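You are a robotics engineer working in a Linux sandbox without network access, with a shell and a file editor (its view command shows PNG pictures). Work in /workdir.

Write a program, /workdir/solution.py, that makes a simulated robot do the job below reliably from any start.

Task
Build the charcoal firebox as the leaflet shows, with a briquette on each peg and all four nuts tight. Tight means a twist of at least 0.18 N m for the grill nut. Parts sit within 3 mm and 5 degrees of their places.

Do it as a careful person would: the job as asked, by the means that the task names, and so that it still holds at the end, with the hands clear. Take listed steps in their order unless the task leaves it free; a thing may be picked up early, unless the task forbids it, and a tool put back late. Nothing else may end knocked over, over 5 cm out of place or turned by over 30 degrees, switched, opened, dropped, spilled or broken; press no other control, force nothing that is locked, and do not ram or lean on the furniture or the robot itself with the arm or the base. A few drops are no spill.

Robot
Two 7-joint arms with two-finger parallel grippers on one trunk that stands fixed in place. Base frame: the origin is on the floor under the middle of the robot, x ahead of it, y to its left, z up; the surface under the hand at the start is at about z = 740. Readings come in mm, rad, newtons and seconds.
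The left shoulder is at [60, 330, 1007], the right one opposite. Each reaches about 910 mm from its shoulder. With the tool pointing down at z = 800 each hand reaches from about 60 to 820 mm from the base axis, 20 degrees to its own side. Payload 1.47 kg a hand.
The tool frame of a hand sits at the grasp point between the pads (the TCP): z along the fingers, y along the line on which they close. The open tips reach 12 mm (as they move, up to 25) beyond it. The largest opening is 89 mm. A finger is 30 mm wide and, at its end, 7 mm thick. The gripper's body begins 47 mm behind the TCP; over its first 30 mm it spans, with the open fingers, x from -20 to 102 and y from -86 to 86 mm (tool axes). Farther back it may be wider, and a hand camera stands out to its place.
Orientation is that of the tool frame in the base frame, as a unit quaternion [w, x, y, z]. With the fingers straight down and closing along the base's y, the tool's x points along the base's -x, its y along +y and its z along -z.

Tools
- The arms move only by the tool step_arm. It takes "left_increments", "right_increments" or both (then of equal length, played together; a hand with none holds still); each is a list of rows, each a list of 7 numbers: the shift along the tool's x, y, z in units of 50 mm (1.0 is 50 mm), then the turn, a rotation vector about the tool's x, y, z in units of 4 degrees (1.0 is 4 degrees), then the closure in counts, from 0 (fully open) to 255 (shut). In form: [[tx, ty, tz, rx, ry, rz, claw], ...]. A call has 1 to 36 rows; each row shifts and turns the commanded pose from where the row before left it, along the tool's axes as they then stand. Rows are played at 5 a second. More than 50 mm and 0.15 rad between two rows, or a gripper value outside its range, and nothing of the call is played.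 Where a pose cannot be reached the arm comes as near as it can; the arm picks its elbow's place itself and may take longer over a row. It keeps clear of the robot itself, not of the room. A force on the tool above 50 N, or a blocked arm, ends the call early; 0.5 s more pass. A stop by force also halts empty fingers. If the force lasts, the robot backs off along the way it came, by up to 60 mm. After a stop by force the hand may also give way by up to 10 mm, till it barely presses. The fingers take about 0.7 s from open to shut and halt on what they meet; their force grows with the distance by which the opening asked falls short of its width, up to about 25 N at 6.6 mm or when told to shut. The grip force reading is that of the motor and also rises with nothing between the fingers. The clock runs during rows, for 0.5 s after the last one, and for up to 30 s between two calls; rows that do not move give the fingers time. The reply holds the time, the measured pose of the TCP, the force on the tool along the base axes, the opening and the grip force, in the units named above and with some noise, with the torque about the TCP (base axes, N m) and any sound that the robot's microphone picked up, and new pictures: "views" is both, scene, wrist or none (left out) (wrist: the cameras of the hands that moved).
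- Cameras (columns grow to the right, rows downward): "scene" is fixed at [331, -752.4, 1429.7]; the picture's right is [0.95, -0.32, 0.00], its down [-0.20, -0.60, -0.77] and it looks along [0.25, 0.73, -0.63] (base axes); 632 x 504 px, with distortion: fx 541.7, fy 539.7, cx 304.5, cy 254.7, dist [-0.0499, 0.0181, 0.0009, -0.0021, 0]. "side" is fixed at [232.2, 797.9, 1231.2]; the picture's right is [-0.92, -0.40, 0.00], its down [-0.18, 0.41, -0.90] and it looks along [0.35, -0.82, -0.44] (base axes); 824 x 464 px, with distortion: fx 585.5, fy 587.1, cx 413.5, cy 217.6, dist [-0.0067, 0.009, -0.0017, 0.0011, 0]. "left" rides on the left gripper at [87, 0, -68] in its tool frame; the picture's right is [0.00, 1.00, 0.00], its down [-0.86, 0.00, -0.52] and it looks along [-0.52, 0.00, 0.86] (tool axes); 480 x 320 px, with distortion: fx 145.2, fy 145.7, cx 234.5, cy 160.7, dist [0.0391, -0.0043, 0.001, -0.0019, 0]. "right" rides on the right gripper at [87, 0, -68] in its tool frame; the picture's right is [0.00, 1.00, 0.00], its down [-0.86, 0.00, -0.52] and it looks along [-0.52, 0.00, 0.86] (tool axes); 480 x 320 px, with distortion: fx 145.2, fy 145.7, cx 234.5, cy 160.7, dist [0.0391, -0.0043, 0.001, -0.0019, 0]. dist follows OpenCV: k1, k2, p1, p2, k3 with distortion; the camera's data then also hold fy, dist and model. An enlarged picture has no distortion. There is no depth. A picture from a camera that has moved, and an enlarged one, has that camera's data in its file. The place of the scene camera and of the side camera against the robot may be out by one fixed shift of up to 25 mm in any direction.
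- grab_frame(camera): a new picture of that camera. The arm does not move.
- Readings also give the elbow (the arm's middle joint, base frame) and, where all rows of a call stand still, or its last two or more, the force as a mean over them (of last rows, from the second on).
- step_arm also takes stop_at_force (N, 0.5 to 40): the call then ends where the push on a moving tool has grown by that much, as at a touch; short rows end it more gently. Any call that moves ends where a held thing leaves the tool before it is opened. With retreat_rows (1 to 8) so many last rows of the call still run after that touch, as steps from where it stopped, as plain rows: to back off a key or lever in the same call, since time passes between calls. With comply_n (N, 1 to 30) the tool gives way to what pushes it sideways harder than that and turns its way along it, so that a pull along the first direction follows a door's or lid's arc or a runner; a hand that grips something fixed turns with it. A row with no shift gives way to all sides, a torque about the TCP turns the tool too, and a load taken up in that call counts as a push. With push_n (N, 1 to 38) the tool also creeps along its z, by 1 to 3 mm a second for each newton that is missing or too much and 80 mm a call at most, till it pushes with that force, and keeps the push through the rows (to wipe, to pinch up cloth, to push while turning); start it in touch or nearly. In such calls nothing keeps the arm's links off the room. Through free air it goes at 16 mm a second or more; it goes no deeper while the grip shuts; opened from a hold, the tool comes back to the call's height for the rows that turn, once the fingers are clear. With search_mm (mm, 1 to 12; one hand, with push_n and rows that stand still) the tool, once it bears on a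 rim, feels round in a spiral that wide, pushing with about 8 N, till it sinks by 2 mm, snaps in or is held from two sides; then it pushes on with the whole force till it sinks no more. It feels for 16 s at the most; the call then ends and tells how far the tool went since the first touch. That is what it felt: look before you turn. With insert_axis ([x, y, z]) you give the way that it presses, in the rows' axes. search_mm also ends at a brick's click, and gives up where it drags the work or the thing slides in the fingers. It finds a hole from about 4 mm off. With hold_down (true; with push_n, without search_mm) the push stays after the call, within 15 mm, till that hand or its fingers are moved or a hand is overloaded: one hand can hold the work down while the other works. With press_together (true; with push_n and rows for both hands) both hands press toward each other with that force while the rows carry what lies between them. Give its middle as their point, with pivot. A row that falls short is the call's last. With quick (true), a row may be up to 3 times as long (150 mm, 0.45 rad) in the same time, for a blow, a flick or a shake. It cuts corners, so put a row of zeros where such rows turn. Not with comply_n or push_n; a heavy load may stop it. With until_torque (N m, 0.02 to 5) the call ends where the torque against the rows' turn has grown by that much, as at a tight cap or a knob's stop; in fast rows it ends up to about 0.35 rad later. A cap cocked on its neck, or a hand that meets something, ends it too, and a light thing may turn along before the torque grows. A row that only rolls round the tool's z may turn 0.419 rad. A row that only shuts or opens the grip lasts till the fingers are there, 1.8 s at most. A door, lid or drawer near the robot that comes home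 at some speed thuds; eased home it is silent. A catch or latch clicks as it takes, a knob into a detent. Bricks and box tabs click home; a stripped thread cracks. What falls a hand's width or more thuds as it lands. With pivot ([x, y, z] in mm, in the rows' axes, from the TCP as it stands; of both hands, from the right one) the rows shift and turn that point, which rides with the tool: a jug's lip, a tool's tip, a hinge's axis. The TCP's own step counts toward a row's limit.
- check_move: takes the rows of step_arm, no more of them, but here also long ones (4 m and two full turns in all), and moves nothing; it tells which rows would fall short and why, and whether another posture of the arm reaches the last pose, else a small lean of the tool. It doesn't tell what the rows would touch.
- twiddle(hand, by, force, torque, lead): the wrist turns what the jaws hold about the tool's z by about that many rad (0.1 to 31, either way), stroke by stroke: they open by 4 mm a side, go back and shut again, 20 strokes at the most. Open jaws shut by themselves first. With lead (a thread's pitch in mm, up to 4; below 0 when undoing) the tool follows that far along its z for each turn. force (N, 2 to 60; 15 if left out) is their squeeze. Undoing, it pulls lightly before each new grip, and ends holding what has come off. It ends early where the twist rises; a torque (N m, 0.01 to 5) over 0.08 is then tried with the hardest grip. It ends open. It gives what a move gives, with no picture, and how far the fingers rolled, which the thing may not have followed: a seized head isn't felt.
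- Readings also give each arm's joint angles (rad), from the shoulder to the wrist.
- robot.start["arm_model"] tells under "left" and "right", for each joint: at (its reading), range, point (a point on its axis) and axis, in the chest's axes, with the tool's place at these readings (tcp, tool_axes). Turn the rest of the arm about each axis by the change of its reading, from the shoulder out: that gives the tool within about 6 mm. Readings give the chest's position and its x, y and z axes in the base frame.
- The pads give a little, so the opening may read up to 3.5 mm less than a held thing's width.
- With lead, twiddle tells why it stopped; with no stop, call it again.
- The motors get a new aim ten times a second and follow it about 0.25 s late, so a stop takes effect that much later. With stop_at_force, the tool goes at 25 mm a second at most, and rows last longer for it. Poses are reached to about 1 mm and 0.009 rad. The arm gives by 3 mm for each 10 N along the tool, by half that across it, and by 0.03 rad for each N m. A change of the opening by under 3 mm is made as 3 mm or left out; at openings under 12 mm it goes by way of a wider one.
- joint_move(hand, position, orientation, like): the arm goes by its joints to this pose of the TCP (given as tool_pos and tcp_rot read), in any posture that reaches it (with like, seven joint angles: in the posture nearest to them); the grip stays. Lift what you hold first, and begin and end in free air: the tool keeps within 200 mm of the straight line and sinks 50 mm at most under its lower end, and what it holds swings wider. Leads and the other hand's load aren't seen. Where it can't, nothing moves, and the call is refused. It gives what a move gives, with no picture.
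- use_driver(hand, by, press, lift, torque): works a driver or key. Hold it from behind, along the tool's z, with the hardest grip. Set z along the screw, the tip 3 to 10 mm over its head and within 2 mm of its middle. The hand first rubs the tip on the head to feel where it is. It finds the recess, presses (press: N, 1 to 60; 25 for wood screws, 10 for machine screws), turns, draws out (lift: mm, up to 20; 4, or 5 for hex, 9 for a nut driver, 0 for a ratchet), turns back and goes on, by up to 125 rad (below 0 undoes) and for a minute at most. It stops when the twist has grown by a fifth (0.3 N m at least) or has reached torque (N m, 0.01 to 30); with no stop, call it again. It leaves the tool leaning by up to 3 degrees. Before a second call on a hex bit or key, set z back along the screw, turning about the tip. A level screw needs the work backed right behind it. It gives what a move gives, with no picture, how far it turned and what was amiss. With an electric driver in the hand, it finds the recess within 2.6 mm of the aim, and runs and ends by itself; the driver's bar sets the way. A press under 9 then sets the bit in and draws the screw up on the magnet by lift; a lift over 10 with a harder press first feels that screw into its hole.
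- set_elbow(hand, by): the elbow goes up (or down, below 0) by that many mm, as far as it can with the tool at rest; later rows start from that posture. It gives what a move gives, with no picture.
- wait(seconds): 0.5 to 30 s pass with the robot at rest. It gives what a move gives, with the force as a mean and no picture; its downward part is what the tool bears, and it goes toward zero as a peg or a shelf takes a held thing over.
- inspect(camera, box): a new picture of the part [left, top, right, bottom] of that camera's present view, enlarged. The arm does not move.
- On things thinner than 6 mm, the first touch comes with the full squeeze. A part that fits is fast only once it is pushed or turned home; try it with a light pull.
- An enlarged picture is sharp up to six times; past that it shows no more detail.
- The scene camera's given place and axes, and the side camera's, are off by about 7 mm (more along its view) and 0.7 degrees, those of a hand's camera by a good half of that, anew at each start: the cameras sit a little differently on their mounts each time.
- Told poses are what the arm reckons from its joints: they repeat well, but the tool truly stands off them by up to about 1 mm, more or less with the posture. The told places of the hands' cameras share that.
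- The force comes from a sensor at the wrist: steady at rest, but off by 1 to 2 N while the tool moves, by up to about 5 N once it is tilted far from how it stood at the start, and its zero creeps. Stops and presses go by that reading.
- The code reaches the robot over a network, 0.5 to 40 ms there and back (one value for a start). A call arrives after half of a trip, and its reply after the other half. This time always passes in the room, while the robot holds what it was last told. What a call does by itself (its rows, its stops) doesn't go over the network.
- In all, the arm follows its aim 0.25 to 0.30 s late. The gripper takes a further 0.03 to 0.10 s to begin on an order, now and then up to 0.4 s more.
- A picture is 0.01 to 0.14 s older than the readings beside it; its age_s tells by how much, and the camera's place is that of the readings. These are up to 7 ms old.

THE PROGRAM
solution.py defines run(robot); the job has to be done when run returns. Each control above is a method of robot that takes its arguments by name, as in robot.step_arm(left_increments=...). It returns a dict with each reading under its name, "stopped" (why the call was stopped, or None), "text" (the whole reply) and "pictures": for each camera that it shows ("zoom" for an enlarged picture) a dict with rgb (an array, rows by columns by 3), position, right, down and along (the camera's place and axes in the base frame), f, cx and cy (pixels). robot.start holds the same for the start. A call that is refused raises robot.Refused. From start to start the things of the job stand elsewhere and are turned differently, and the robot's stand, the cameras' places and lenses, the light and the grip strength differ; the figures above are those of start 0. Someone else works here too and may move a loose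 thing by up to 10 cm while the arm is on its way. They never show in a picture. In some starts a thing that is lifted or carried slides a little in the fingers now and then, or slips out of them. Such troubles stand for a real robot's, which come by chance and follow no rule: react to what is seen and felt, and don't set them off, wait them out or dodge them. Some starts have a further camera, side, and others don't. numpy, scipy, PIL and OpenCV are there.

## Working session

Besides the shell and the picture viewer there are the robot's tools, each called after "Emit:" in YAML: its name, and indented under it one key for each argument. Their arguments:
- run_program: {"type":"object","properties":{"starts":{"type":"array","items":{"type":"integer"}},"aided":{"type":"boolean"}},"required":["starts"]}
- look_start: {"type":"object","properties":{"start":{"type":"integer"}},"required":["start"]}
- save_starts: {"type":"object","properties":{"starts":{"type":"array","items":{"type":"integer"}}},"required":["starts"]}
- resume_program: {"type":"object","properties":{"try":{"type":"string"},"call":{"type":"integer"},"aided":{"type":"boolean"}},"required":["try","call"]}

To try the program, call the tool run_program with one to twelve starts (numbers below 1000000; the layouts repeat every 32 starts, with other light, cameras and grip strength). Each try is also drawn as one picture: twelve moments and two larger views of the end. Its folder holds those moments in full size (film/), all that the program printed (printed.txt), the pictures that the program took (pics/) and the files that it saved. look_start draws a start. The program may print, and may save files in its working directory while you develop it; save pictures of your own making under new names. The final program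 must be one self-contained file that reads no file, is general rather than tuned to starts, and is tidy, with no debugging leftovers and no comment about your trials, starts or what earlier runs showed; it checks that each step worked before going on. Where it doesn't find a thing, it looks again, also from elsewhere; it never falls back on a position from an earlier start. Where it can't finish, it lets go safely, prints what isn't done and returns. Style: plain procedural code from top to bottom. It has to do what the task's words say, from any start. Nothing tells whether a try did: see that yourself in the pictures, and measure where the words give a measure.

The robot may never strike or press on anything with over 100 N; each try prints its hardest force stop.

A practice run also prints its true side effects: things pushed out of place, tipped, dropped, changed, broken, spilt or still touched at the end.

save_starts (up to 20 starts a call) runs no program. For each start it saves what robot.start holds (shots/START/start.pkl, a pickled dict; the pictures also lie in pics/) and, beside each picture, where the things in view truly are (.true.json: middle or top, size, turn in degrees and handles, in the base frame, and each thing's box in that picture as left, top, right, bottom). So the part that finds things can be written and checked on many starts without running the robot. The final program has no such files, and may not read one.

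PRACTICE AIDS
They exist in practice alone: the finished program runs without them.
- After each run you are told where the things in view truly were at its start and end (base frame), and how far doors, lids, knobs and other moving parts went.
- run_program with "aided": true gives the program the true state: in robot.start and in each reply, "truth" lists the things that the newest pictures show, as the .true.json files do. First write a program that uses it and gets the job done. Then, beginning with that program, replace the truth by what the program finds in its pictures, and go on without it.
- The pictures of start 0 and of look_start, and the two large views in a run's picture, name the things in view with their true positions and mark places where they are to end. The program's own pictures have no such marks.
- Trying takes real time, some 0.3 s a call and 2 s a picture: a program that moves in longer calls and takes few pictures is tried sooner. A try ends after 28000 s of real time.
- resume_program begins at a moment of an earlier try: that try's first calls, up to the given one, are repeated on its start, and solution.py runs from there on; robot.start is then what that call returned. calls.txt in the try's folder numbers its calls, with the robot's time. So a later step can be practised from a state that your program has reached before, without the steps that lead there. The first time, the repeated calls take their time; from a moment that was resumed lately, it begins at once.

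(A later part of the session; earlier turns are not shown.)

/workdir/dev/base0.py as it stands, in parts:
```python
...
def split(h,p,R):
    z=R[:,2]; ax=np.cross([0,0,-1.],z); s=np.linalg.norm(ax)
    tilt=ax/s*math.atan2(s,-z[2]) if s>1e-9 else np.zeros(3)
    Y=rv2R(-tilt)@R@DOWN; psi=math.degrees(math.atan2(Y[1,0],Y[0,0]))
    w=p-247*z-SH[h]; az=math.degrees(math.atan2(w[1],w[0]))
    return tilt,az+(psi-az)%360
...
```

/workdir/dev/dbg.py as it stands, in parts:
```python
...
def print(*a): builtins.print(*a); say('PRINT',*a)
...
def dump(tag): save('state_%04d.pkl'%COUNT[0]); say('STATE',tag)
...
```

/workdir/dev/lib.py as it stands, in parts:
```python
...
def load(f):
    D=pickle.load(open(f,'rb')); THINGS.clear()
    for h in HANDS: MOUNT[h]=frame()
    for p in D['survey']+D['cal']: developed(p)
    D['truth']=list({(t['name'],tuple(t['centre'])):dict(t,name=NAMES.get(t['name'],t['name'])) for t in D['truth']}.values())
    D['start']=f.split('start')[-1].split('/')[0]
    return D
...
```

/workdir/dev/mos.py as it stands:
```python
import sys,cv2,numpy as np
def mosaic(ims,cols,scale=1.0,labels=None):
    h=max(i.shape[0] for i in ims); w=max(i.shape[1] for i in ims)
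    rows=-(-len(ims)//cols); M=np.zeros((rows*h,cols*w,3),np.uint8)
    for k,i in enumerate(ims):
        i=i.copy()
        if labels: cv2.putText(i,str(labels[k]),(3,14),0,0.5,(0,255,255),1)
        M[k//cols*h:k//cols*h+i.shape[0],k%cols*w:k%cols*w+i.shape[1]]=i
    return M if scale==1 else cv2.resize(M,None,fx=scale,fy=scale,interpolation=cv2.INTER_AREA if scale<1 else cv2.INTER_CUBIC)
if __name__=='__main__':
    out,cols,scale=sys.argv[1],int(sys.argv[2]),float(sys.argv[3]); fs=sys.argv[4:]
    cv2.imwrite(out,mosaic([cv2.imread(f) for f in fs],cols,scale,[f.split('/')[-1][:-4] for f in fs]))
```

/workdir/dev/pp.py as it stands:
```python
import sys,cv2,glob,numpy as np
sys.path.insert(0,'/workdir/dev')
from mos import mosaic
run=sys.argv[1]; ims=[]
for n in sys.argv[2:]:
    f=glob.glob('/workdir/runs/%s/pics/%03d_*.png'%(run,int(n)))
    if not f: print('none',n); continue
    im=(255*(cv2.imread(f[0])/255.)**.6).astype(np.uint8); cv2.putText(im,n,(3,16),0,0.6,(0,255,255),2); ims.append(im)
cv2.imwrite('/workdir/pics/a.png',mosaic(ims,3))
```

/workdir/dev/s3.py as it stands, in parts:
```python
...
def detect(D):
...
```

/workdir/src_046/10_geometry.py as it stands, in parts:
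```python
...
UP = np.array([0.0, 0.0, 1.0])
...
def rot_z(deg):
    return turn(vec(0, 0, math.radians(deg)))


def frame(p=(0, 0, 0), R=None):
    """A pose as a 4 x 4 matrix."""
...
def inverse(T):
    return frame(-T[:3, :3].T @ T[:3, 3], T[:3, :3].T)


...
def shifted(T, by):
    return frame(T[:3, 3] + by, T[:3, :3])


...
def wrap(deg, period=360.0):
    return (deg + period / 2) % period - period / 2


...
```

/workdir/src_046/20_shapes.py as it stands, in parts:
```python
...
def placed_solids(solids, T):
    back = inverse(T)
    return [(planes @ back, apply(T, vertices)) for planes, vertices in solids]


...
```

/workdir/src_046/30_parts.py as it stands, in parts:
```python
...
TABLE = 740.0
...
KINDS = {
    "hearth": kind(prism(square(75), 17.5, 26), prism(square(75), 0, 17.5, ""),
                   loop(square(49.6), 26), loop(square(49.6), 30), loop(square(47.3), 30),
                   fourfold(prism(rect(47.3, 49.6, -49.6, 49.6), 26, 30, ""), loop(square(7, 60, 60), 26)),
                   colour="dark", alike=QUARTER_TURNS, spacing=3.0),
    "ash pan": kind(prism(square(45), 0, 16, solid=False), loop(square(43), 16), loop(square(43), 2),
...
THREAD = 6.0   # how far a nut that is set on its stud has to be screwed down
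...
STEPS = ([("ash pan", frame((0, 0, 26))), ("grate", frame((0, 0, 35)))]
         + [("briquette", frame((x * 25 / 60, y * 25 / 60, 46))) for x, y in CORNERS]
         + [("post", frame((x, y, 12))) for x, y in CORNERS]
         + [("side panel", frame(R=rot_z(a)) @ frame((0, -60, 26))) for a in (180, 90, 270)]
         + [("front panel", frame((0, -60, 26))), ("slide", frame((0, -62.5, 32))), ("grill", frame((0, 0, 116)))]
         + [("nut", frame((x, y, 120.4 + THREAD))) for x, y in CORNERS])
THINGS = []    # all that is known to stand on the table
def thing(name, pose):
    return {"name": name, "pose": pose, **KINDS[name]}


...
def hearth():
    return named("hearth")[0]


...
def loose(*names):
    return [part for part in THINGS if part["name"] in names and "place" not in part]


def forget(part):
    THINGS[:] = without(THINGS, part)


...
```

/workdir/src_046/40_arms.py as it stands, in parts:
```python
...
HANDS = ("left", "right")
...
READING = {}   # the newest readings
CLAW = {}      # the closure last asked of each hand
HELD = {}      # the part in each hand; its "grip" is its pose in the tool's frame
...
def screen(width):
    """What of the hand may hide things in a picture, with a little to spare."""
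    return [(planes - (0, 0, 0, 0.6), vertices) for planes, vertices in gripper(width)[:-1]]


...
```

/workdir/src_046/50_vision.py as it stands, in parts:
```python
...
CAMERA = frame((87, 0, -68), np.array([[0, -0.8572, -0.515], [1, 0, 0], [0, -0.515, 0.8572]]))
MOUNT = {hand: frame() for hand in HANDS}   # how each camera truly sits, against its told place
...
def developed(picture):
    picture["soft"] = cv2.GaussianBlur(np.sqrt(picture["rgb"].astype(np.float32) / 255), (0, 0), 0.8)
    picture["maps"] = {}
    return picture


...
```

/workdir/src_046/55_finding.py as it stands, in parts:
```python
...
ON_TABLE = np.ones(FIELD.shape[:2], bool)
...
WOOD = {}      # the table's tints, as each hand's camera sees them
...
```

View /workdir/pics/a.png

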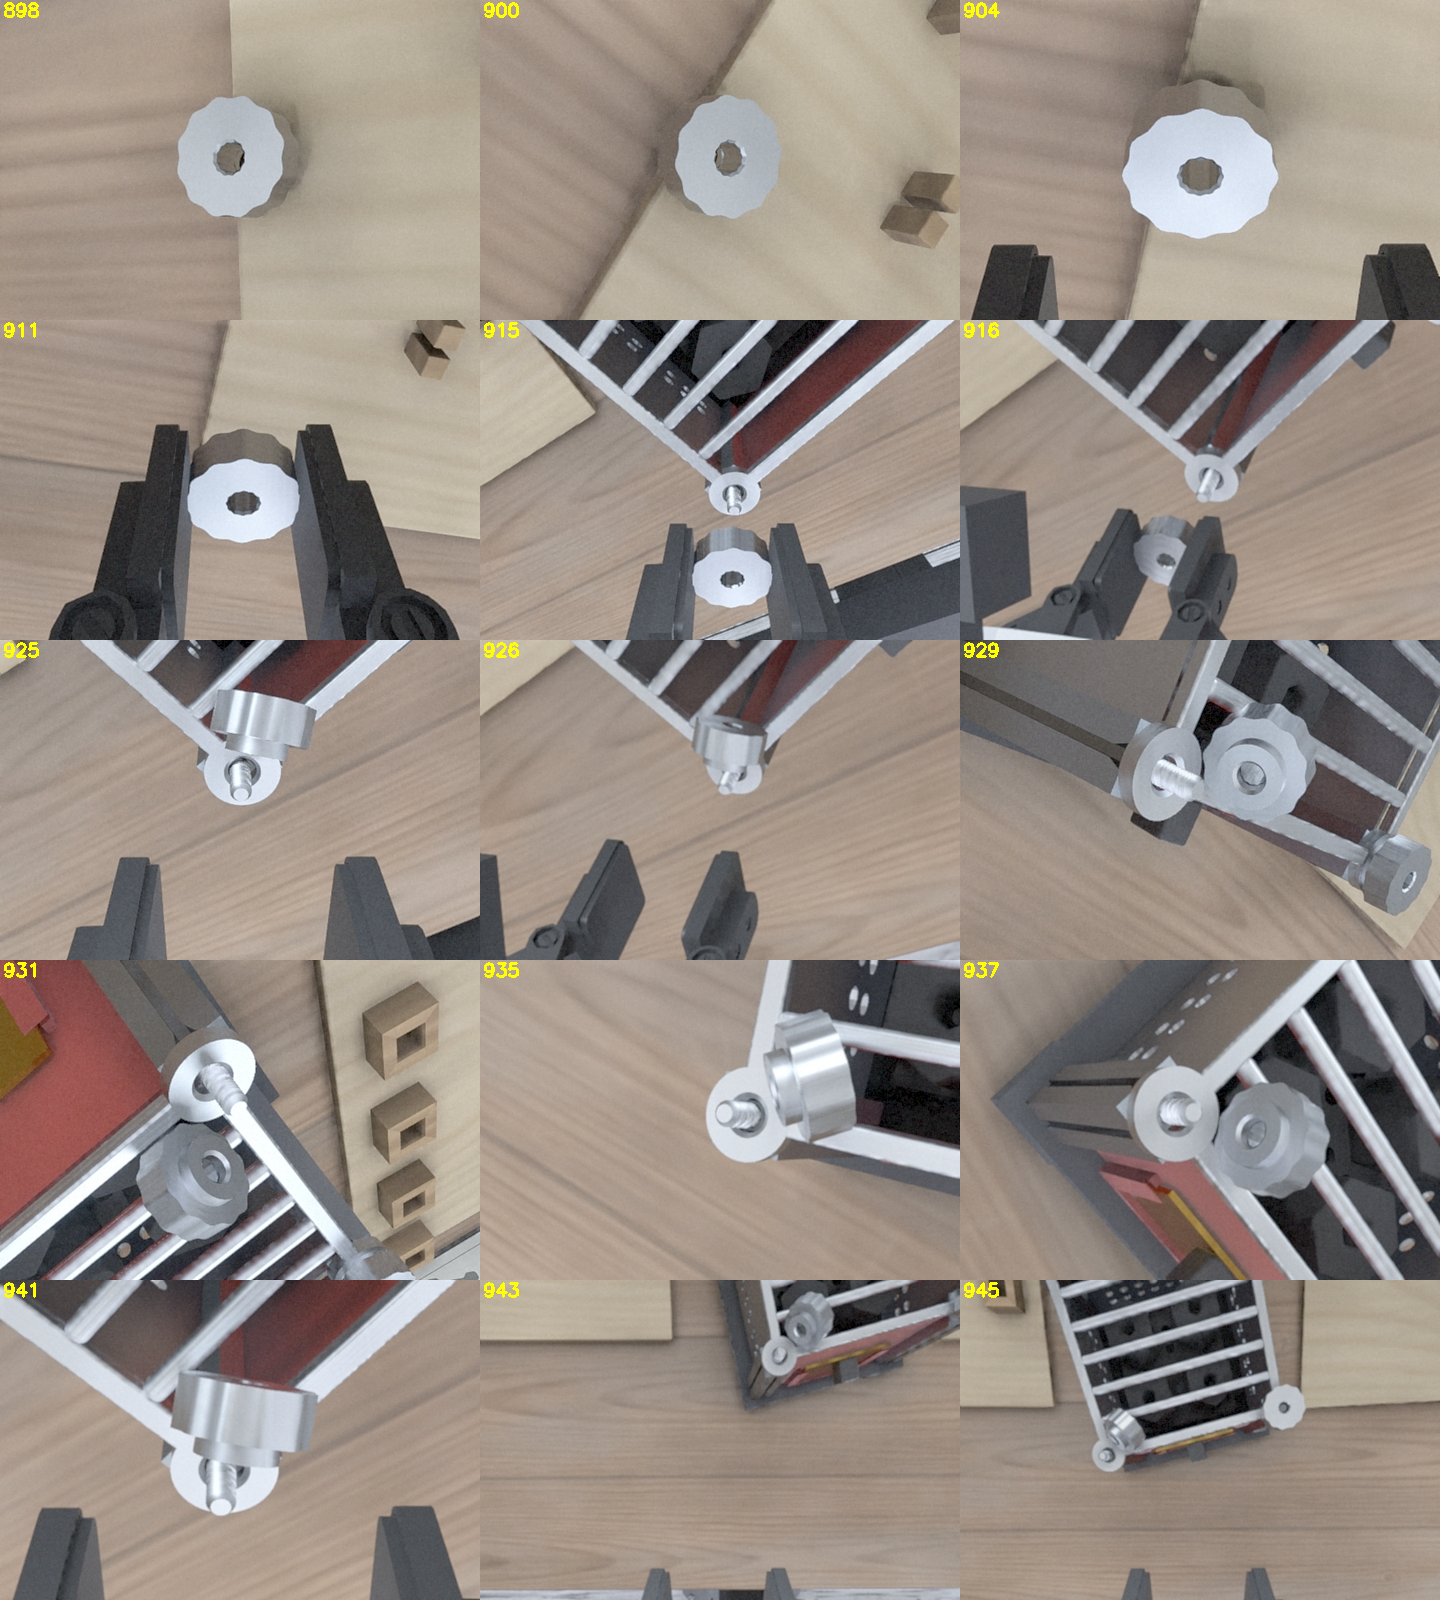

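```bash
cd /workdir && python dev/pp.py 046_start151 $(ls runs/046_start151/pics | grep png | sort -n | awk -F_ '$1>=950 && $1<=1032 {printf "%s ", $1}' | tr ' ' '\n' | head -21) && python -c "
import cv2
im=cv2.imread('pics/a.png'); cv2.imwrite('pics/a.png',cv2.resize(im,None,fx=.7,fy=.7,interpolation=cv2.INTER_AREA))"
```

```text
(no output)
```

View /workdir/pics/a.png

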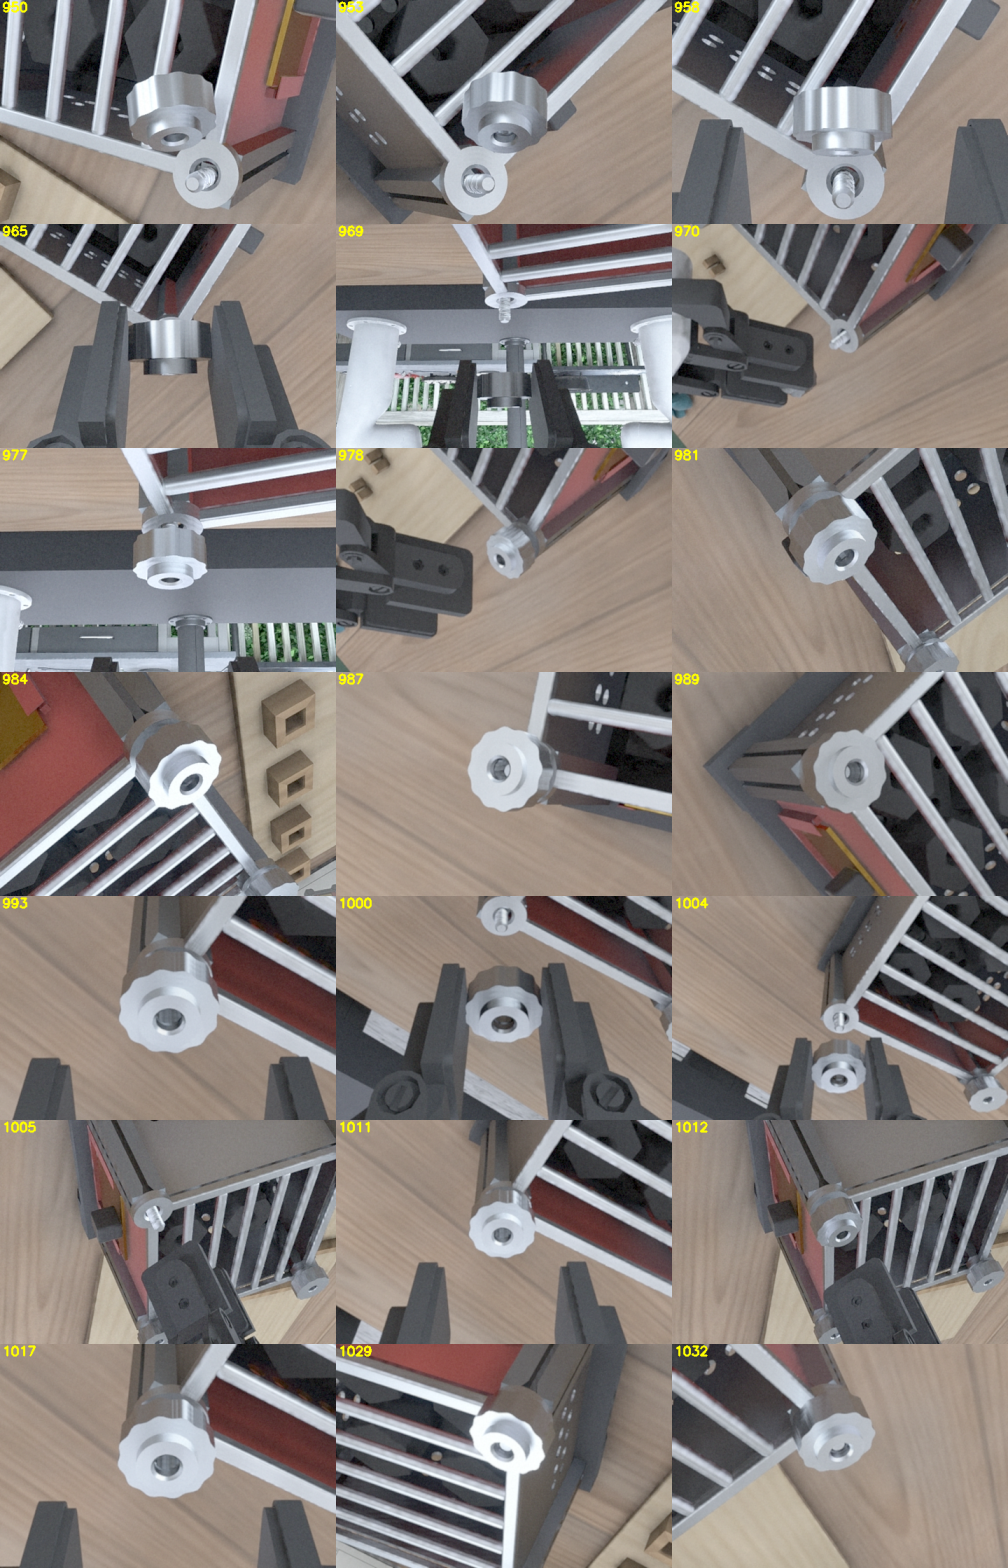

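```bash
cd /workdir && ls runs/046_start153/pics | grep png | sort -n | awk -F_ '$1>=870 && $1<=1010 {printf "%s ", $1}'; echo; sed -n '873,980p' runs/046_start153/calls.txt | awk '{printf "%s:%s ", $1,substr($4,1,2)}'; python dev/pp.py 046_start153 $(ls runs/046_start153/pics | grep png | sort -n | awk -F_ '$1>=878 && $1<=1010 {printf "%s\n", $1}' | awk 'NR<=12 || NR>=38' | head -27) && python -c "
import cv2
im=cv2.imread('pics/a.png'); cv2.imwrite('pics/a.png',cv2.resize(im,None,fx=.6,fy=.6,interpolation=cv2.INTER_AREA))"
```

```text
871 875 882 886 888 890 892 894 898 906 910 911 921 922 928 941 944 946 949 953 955 959 961 966 968 970 974 977 978 980 981 983 984 986 987 990 992 998 1006 1010 
873:tw 874:st 875:se 876:st 877:st 878:in 879:st 880:st 881:in 882:st 883:in 884:st 885:in 886:st 887:jo 888:st 889:in 890:st 891:in 892:st 893:jo 894:st 895:in 896:st 897:in 898:st 899:jo 900:st 901:in 902:st 903:in 904:st 905:in 906:st 907:jo 908:st 909:in 910:se 911:st 912:in 913:in 914:st 915:in 916:in 917:st 918:in 919:in 920:st 921:in 922:in 923:st 924:in 925:st 926:in 927:st 928:st 929:jo 930:st 931:st 932:in 933:st 934:st 935:st 936:st 937:st 938:st 939:st 940:in 941:st 942:st 943:st 944:in 945:in 946:st 947:st 948:st 949:st 950:st 951:in 952:in 953:se 954:st 955:st 956:st 957:st 958:in 959:st 960:st 961:st 962:tw 963:tw 964:tw 965:tw 966:st 967:st 968:in 969:st 970:in 971:se 972:st 973:st 974:st 975:st 976:in 977:st 978:st 979:st 980:tw 
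```

View /workdir/pics/a.png

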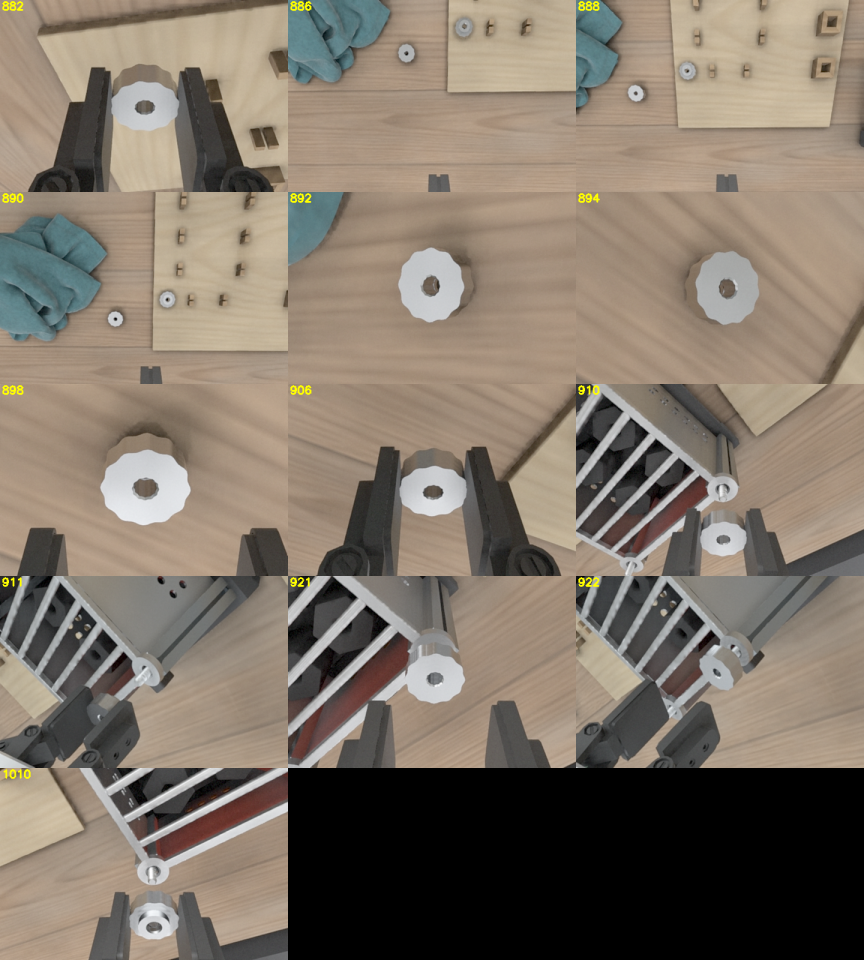

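```bash
cd /workdir && python dev/pp.py 046_start153 949 953 955 959 990 992 998 1006 1011 && cp pics/a.png pics/b.png; ls runs/046_start149/pics | grep png | sort -n | awk -F_ '$1>=900 {printf "%s ", $1}'; python dev/pp.py 046_start149 $(ls runs/046_start149/pics | grep png | sort -n | awk -F_ '$1>=925 && $1<=1035 {printf "%s\n", $1}' | head -27) && python -c "
import cv2,numpy as np
im=np.vstack([cv2.imread('pics/b.png'),cv2.imread('pics/a.png')]); im=cv2.resize(im,None,fx=.5,fy=.5,interpolation=cv2.INTER_AREA); h=im.shape[0]//2//160*160; 
a,b=im[:im.shape[0]-h],im[im.shape[0]-h:]; b=np.vstack([b,np.zeros((a.shape[0]-b.shape[0],)+b.shape[1:],np.uint8)]); cv2.imwrite('pics/a.png',np.hstack([a,b]))"
```

```text
904 906 908 910 916 923 928 929 936 937 943 956 959 961 963 967 974 979 981 983 985 987 991 998 1002 1003 1011 1012 1018 1029 1032 1038 1048 1050 1055 1063 1065 1069 1071 1075 1082 1086 1087 1097 1098 1105 1116 1119 
```

View /workdir/pics/a.png

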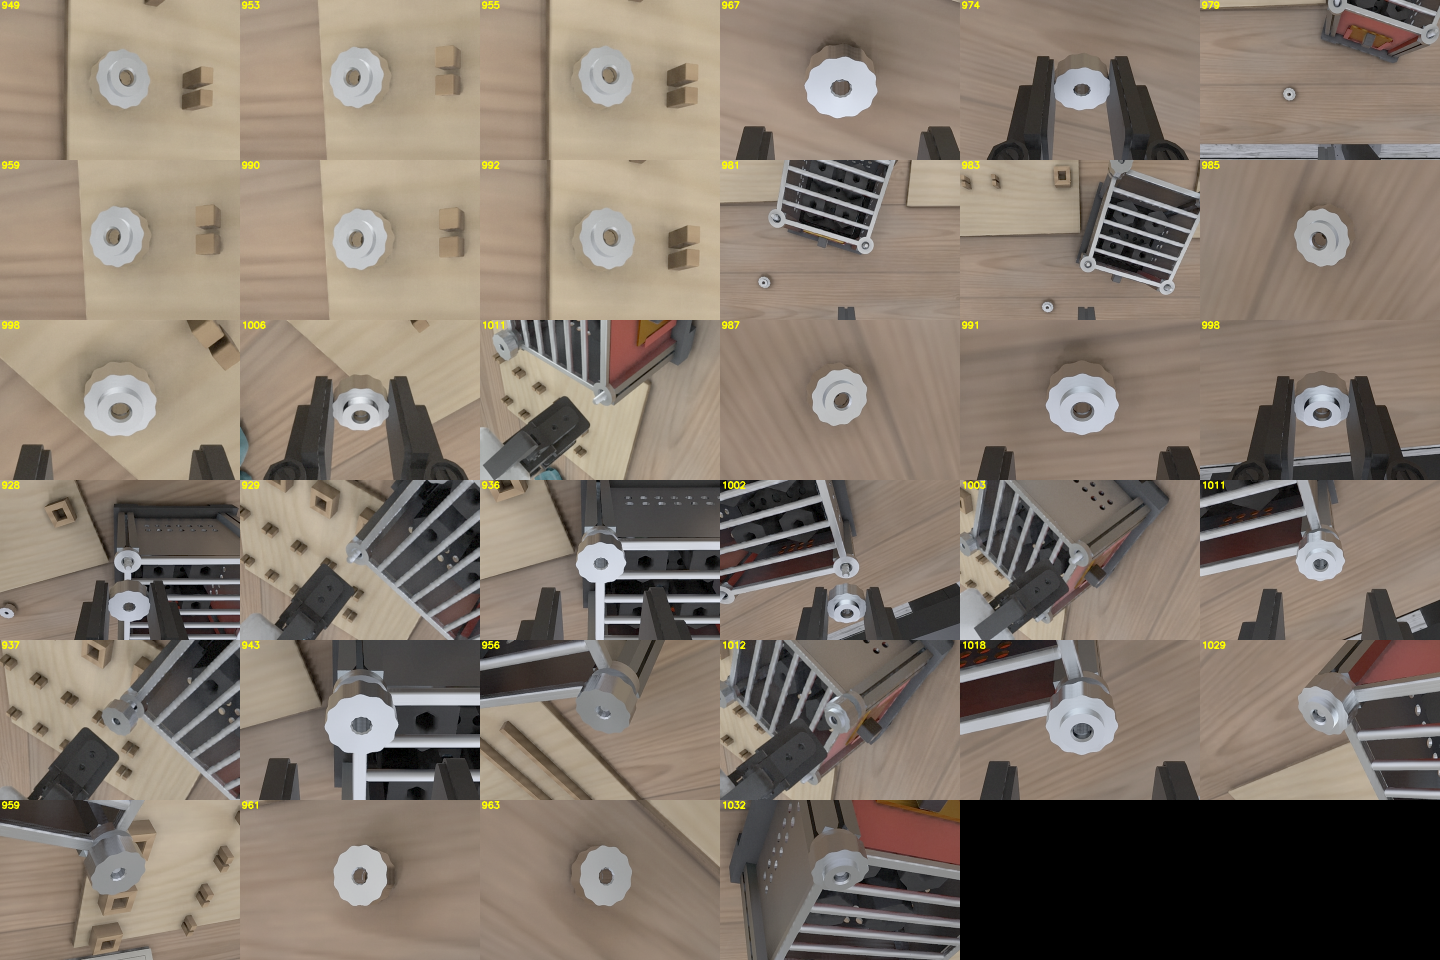

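```bash
cd /workdir; grep -l "not tight yet" runs/04[25]_*/log.txt; grep -H " nut True\| nut False" runs/04[25]_*/log.txt | awk '{z=$NF; gsub(/[\[\]]/,"",z); if (z+0>1.2 || z+0<-1.2) print}' | cut -c1-120; cat runs/046_start149/pics/998_zoom.json | head -c 600; echo; ls runs/046_start155/pics | grep png | sort -n | awk -F_ '$1>=690 {printf "%s ", $1}'
```

```text
runs/042_start122/log.txt
runs/042_start120/log.txt: 648 1149.3 nut True 0.67 [ 0.2 -0.1  1.7]
runs/042_start120/log.txt: 694 1383.6 nut True 0.69 [ 0.4 -0.2  1.5]
runs/042_start120/log.txt: 742 1618.1 nut True 0.66 [ 0.  -0.9  1.6]
runs/042_start122/log.txt: 868 1855.3 nut True 0.62 [-2.2 -1.2  1.3]
runs/042_start123/log.txt: 810 1924.7 nut True 0.59 [-0.1  0.3  1.4]
runs/042_start127/log.txt: 868 1601.1 nut True 0.61 [-0.2  0.4  1.4]
runs/042_start127/log.txt: 968 2105.1 nut True 0.67 [0.1 1.3 1.4]
runs/042_start128/log.txt:1013 1882.1 nut True 0.56 [0.8 0.5 1.8]
runs/042_start128/log.txt:1112 2377.7 nut True 0.61 [-1.  -0.1  1.7]
runs/042_start129/log.txt: 719 1445.6 nut True 0.66 [-0.9 -0.9  1.3]
runs/045_start132/log.txt: 671 1199.7 nut True 0.55 [-0.1 -1.5  1.4]
runs/045_start132/log.txt: 720 1437.9 nut True 0.61 [-0.8 -0.7  1.8]
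runs/045_start132/log.txt: 770 1679.1 nut True 0.63 [ 0.3 -1.5  1.3]
runs/045_start135/log.txt:1023 1866.9 nut True 0.64 [-1.6  1.4  1.4]
runs/045_start135/log.txt:1120 2366.4 nut True 0.62 [-0.7  2.   1.3]
runs/045_start136/log.txt: 755 1681.2 nut True 0.67 [-1.  -0.4  1.5]
runs/045_start137/log.txt: 688 1223.0 nut True 0.58 [0.2 0.5 1.5]
runs/045_start137/log.txt: 734 1457.4 nut True 0.62 [-1.1 -0.6  1.9]
runs/045_start137/log.txt: 783 1717.0 nut True 0.64 [-0.7  0.4  1.7]
runs/045_start137/log.txt: 852 1972.4 nut True 0.61 [-0.5  0.   1.6]
runs/045_start138/log.txt: 663 1187.8 nut True 0.65 [ 0.9 -1.5  1.5]
runs/045_start138/log.txt: 709 1422.4 nut True 0.61 [-0.  -0.3  1.6]
runs/045_start139/log.txt: 717 1253.7 nut True 0.52 [ 0.  -0.7  1.8]
runs/045_start139/log.txt: 766 1504.8 nut True 0.56 [-1.1 -1.2  2.1]
runs/045_start139/log.txt: 814 1748.5 nut True 0.55 [ 0.6 -0.6  1.4]
runs/045_start139/log.txt: 865 1992.1 nut True 0.55 [-0.8 -1.7  2.4]
runs/045_start142/log.txt: 701 1397.6 nut True 0.67 [-0.9 -1.1  2.2]
{"position": [465.5, 279.8, 885.1], "right": [-0.1501, -0.9886, -0.0051], "down": [-0.8499, 0.1264, 0.5117], "along": [-0.5052, 0.0812, -0.8592], "f": 523.5, "cx": 220.0, "cy": 38.3, "age_s": 0.094}
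692 694 699 710 711 722 723 725 727 731 744 745 756 757 759 761 767 775 780 787 791 795 802 808 809 821 822 825 827 832 839 844 847 849 851 853 858 860 865 866 868 869 871 872 874 875 878 880 883 885 887 889 891 893 895 897 900 901 905 906 908 909 911 912 914 916 919 921 923 925 927 929 932 934 937 938 942 943 945 946 948 949 
```

View /workdir/runs/046_start155/film.png

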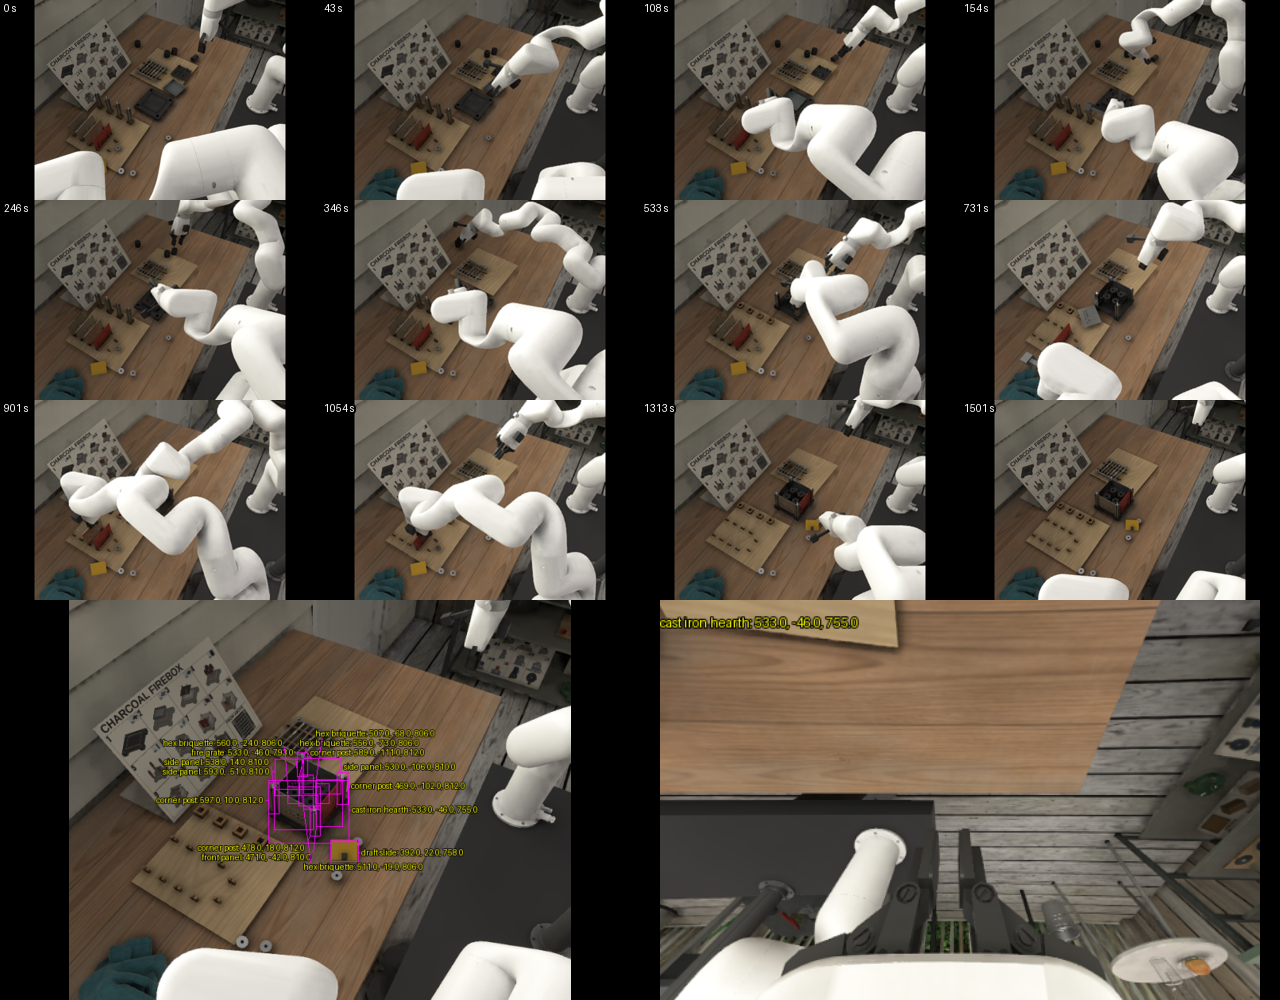

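```bash
cd /workdir && python dev/pp.py 046_start155 839 844 847 851 853 858 && cp pics/a.png pics/b.png; grep -n " nut True\| nut False\|PRINT\|refit nut" runs/042_start122/log.txt | tail -14 | cut -c1-170; ls runs/042_start122/v08[3-9]* runs/042_start122/v09* | tr '\n' ' ' | sed 's/runs\/042_start122\///g'; for s in 144 145 146 147 148 150 152 154; do tail -3 runs/046_start$s/printed.txt | head -2; done
```

```text
723: 532  791.3 refit nut [0.69, 0.69, 0.69, 0.7, 0.69] [-0.6  0.1  0. ] [530.7 434.  746.7] tilt 1.6 yaw -2.5
725: 532  791.3 refit nut [0.51, 0.49, 0.51, 0.49, 0.51] [-0.3  0.3 -0.1] [515.7 547.3 746.6] tilt 45.7 yaw -178.9
734: 536  806.8 PRINT Trying again, as no hand gets at the side panel.
981: 726 1146.3 refit nut [0.6, 0.59, 0.6, 0.59, 0.6] [ 0.  -0.1  0.9] [376.4 326.2 740.8] tilt 0.7 yaw 2.8
1036: 770 1374.1 nut True 0.64 [ 0.7 -0.1  0.8]
1040: 774 1386.2 refit nut [0.55, 0.45, 0.55, 0.46, 0.55] [-0.  -1.   0.5] [515.7 546.  747.4] tilt 48.8 yaw 179.8
1100: 819 1616.3 nut True 0.58 [-0.3 -0.1  0.8]
1104: 823 1625.4 refit nut [0.56, 0.56, 0.57, 0.56, 0.57] [-0.3 -0.   1. ] [530.5 434.2 747.7] tilt 0.3 yaw -5.5
1164: 868 1855.3 nut True 0.62 [-2.2 -1.2  1.3]
1165: 868 1855.3 PRINT Trying again, as a nut is not tight yet.
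1181: 884 1908.4 nut True 0.62 [-1.5 -0.3  1.1]
1185: 888 1918.9 refit nut [0.6, 0.6, 0.6, 0.6, 0.6] [-1.1 -0.9  1.5] [596.3 600.5 741.3] tilt 0.0 yaw -4.2
1244: 932 2146.6 nut True 0.64 [ 0.4 -0.6  0.6]
1245: 934 2155.4 PRINT The firebox is built and its four nuts are tight.
v0834_grip.jpg v0840_build.jpg v0840_grip.jpg v0851_build.jpg v0856_last.jpg v0868_build.jpg v0873_last.jpg v0884_build.jpg v0888_refit.jpg v0892_last.jpg v0900_grip.jpg v0905_build.jpg v0905_grip.jpg v0913_build.jpg v0919_last.jpg v0932_build.jpg The firebox is built and its four nuts are tight.
The firebox is built and its four nuts are tight.
The firebox is built and its four nuts are tight.
Looking again, as the slide is not where it was.
The firebox is built and its four nuts are tight.
The firebox is built and its four nuts are tight.
Looking again, as the briquette slipped out of the fingers.
The firebox is built and its four nuts are tight.
Looking again, as the nut is not under the hand.
Looking again, as the nut slipped out of the fingers.
The firebox is built and its four nuts are tight.
```

View /workdir/pics/b.png

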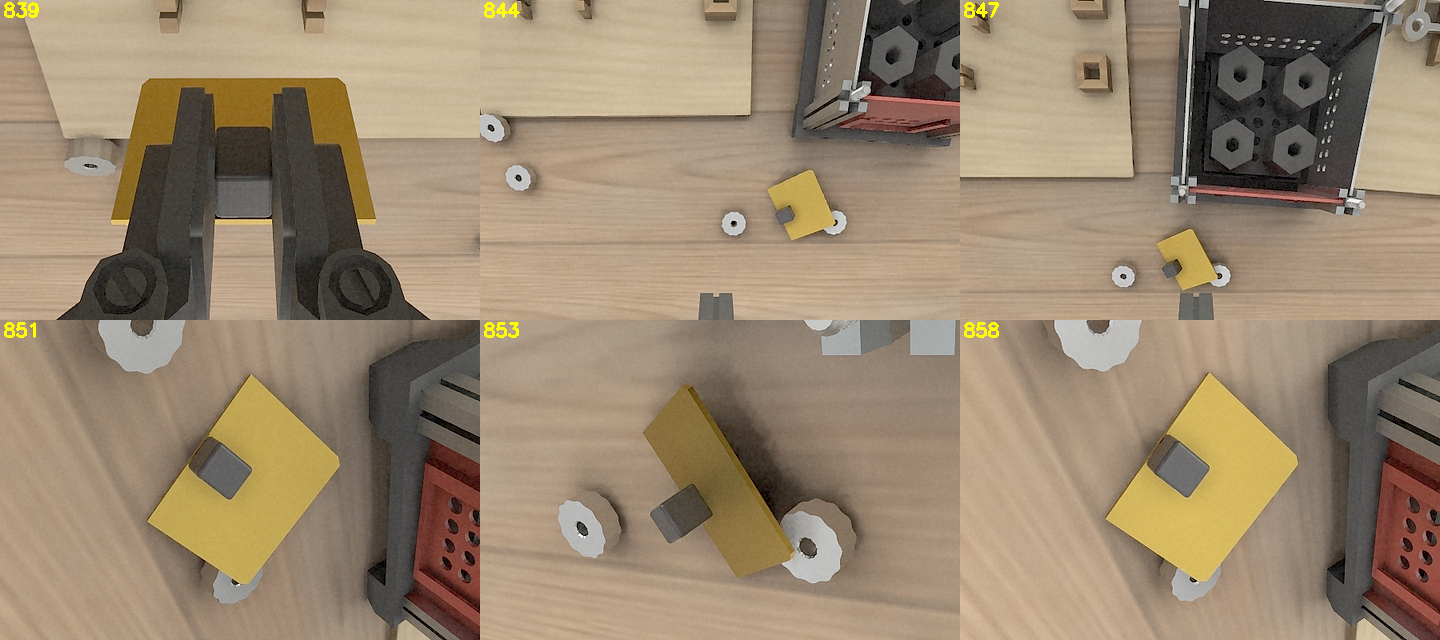

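```bash
cd /workdir
cat > dev/synth.py <<'E'
from lib import *
import lib
def pic(run,n,hand=None,width=88.8):
    f=glob.glob('/workdir/runs/%s/pics/%03d_zoom.json'%(run,n))[0]; p=json.load(open(f))
    p['rgb']=cv2.imread(f[:-4]+'png')[...,::-1].copy()
    axes=Rotation.from_matrix(np.c_[p['right'],p['down'],p['along']]).as_matrix(); told=frame(p['position'],axes); T=told@inverse(CAMERA)
    p.update(hand=hand,told=told,shift=np.zeros(3),hands=placed_solids(screen(width),T),tool=T)
    return developed(p)
def numbers(run): return sorted(int(f.split('/')[-1].split('_')[0]) for f in glob.glob('/workdir/runs/%s/pics/*_zoom.json'%run))
def stock(run):
    N=numbers(run); THINGS.clear()
    for h in HANDS: MOUNT[h]=frame()
    S=[pic(run,n,HANDS[i%2]) for i,n in enumerate(N[:8])]; C=[pic(run,n,HANDS[i//3]) for i,n in enumerate(N[8:14])]
    for a,b in zip(S[::2],S[1::2]): a['hands']=b['hands']=a['hands']+b['hands']
    import s3
    for k in ('THINGS','MOUNT','WOOD','ON_TABLE'): assert getattr(s3,k) is globals()[k]
    s3.detect(dict(survey=S,cal=C))
_IDS={id(v):(n,k) for n,m in KINDS.items() for k,v in m.items() if k in ('edges','solids','corners','cloud','shape','alike') and type(v) is not tuple or k=='shape'}
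class _P(pickle.Pickler):
    def persistent_id(self,o): return _IDS.get(id(o))
def synth(run,nbuilt,x,y,yaw,call,claw=(200.,200.),drop=()):
    stock(run)
    hearth()['pose']=frame((x,y,TABLE),rot_z(wrap(yaw+90,90)-90))
    for name,place in STEPS[:nbuilt]:
        for p in loose(name): forget(p)
        sits=shifted(place,-THREAD*UP) if name=='nut' else place
        THINGS.append(dict(thing(name,hearth()['pose']@sits),place=place,sits=sits,**({'tight':True} if name=='nut' else {})))
    for p in loose(*drop): forget(p)
    L={h:{'f':json.load(open(glob.glob('/workdir/runs/%s/pics/*_zoom.json'%run)[0]))['f']} for h in HANDS}
    _P(open('/workdir/runs/%s/state_%04d.pkl'%(run,call),'wb')).dump(dict(args=(),THINGS=THINGS,HELD={},MOUNT=MOUNT,READING={},WOOD=WOOD,CLAW=dict(zip(HANDS,claw)),ON_TABLE=ON_TABLE,count=call,lenses={h:{'f':145.2,'cx':234.5,'cy':160.7} for h in HANDS}))
if __name__=='__main__':
    for run in ('046_start149','046_start151','046_start153','046_start155'):
        calls=[l.split() for l in open('/workdir/runs/%s/calls.txt'%run)]
        ins=[int(c[0]) for c in calls if c[-1]=='inspect']; N=numbers(run); print(run,len(ins),len(N),N[:14])
        m=dict(zip(N,ins)); print({n:m[n] for n in N if n in {'046_start149':(974,979),'046_start151':(926,929,947),'046_start153':(882,886,944,946,949),'046_start155':(839,844,849)}[run]})
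        print(ls:=[f.split('/')[-1] for f in glob.glob('/workdir/runs/%s/pics/000*'%run)])
E
cd dev && python synth.py; cat ../runs/046_start149/pics/000_left.json
```

```text
046_start149 243 243 [4, 5, 7, 8, 11, 12, 14, 15, 18, 20, 23, 27, 29, 32]
{974: 911, 979: 916}
['000_scene.png', '000_left.json', '000_left.png', '000_scene.json', '000_right.png', '000_side.json', '000_right.json', '000_side.png']
046_start151 342 342 [3, 4, 6, 7, 9, 10, 13, 14, 16, 19, 22, 28, 30, 34]
{926: 838, 929: 841, 947: 859}
['000_scene.png', '000_left.json', '000_left.png', '000_scene.json', '000_right.png', '000_side.json', '000_right.json', '000_side.png']
046_start153 305 305 [4, 5, 7, 8, 10, 11, 14, 15, 17, 20, 22, 26, 29, 31]
{882: 821, 886: 825, 944: 881, 946: 883, 949: 885}
['000_scene.png', '000_left.json', '000_left.png', '000_scene.json', '000_right.png', '000_side.json', '000_right.json', '000_side.png']
046_start155 227 227 [4, 5, 7, 8, 10, 11, 14, 15, 17, 20, 23, 27, 30, 33]
{839: 782, 844: 786, 849: 791}
['000_scene.png', '000_left.json', '000_left.png', '000_scene.json', '000_right.png', '000_side.json', '000_right.json', '000_side.png']
{"position": [347.4, 312.0, 1099.4], "right": [0.0005, 1.0, 0.0024], "down": [0.8563, -0.0017, 0.5164], "along": [0.5164, 0.0018, -0.8563], "f": 145.2, "cx": 234.5, "cy": 160.7, "fy": 145.7, "dist": [0.0391, -0.0043, 0.001, -0.0019, 0], "model": "radial", "age_s": 0.074}
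```

```bash
cd /workdir/dev && python - <<'E'
s=open('synth.py').read()
s=s.replace("""    L={h:{'f':json.load(open(glob.glob('/workdir/runs/%s/pics/*_zoom.json'%run)[0]))['f']} for h in HANDS}
""","").replace("{h:{'f':145.2,'cx':234.5,'cy':160.7} for h in HANDS}","{h:json.load(open('/workdir/runs/%s/pics/000_%s.json'%(run,h))) for h in HANDS}")
s=s[:s.index("if __name__")]+'''if __name__=='__main__':
    synth('046_start149',18,536,133,163,914,drop=['nut'])
    synth('046_start151',19,560,1,-76,839,drop=['nut'])
    synth('046_start153',19,532,47,-174,881,drop=['nut'])
    synth('046_start155',14,533,-46,176,784,drop=['slide'])
'''
open('synth.py','w').write(s)
E
python synth.py | tail -3; for s in "149 908 917" "151 836 842" "153 878 884" "155 780 787"; do set -- $s; sed -n "$2,$3p" ../runs/046_start$1/calls.txt | tr '\n' ';'; echo; done; head -3 ../runs/046_start149/calls.txt
```

```text
908 1723.0 s step_arm;909 1725.1 s step_arm;910 1726.1 s step_arm;911 1726.1 s inspect;912 1727.6 s set_elbow;913 1730.2 s step_arm;914 1731.7 s wait;915 1733.4 s step_arm;916 1733.4 s inspect;917 1734.8 s step_arm;
836 1860.7 s step_arm;837 1860.8 s inspect;838 1860.8 s inspect;839 1864.7 s step_arm;840 1868.0 s step_arm;841 1868.0 s inspect;842 1875.6 s step_arm;
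878 1831.0 s inspect;879 1839.0 s step_arm;880 1841.0 s step_arm;881 1841.0 s inspect;882 1847.7 s step_arm;883 1847.7 s inspect;884 1851.0 s step_arm;
780 1218.0 s step_arm;781 1219.0 s step_arm;782 1219.0 s inspect;783 1223.8 s step_arm;784 1225.3 s wait;785 1229.5 s step_arm;786 1229.6 s inspect;787 1230.8 s set_elbow;
1 1.3 s set_elbow
2 6.8 s step_arm
3 6.9 s inspect
```

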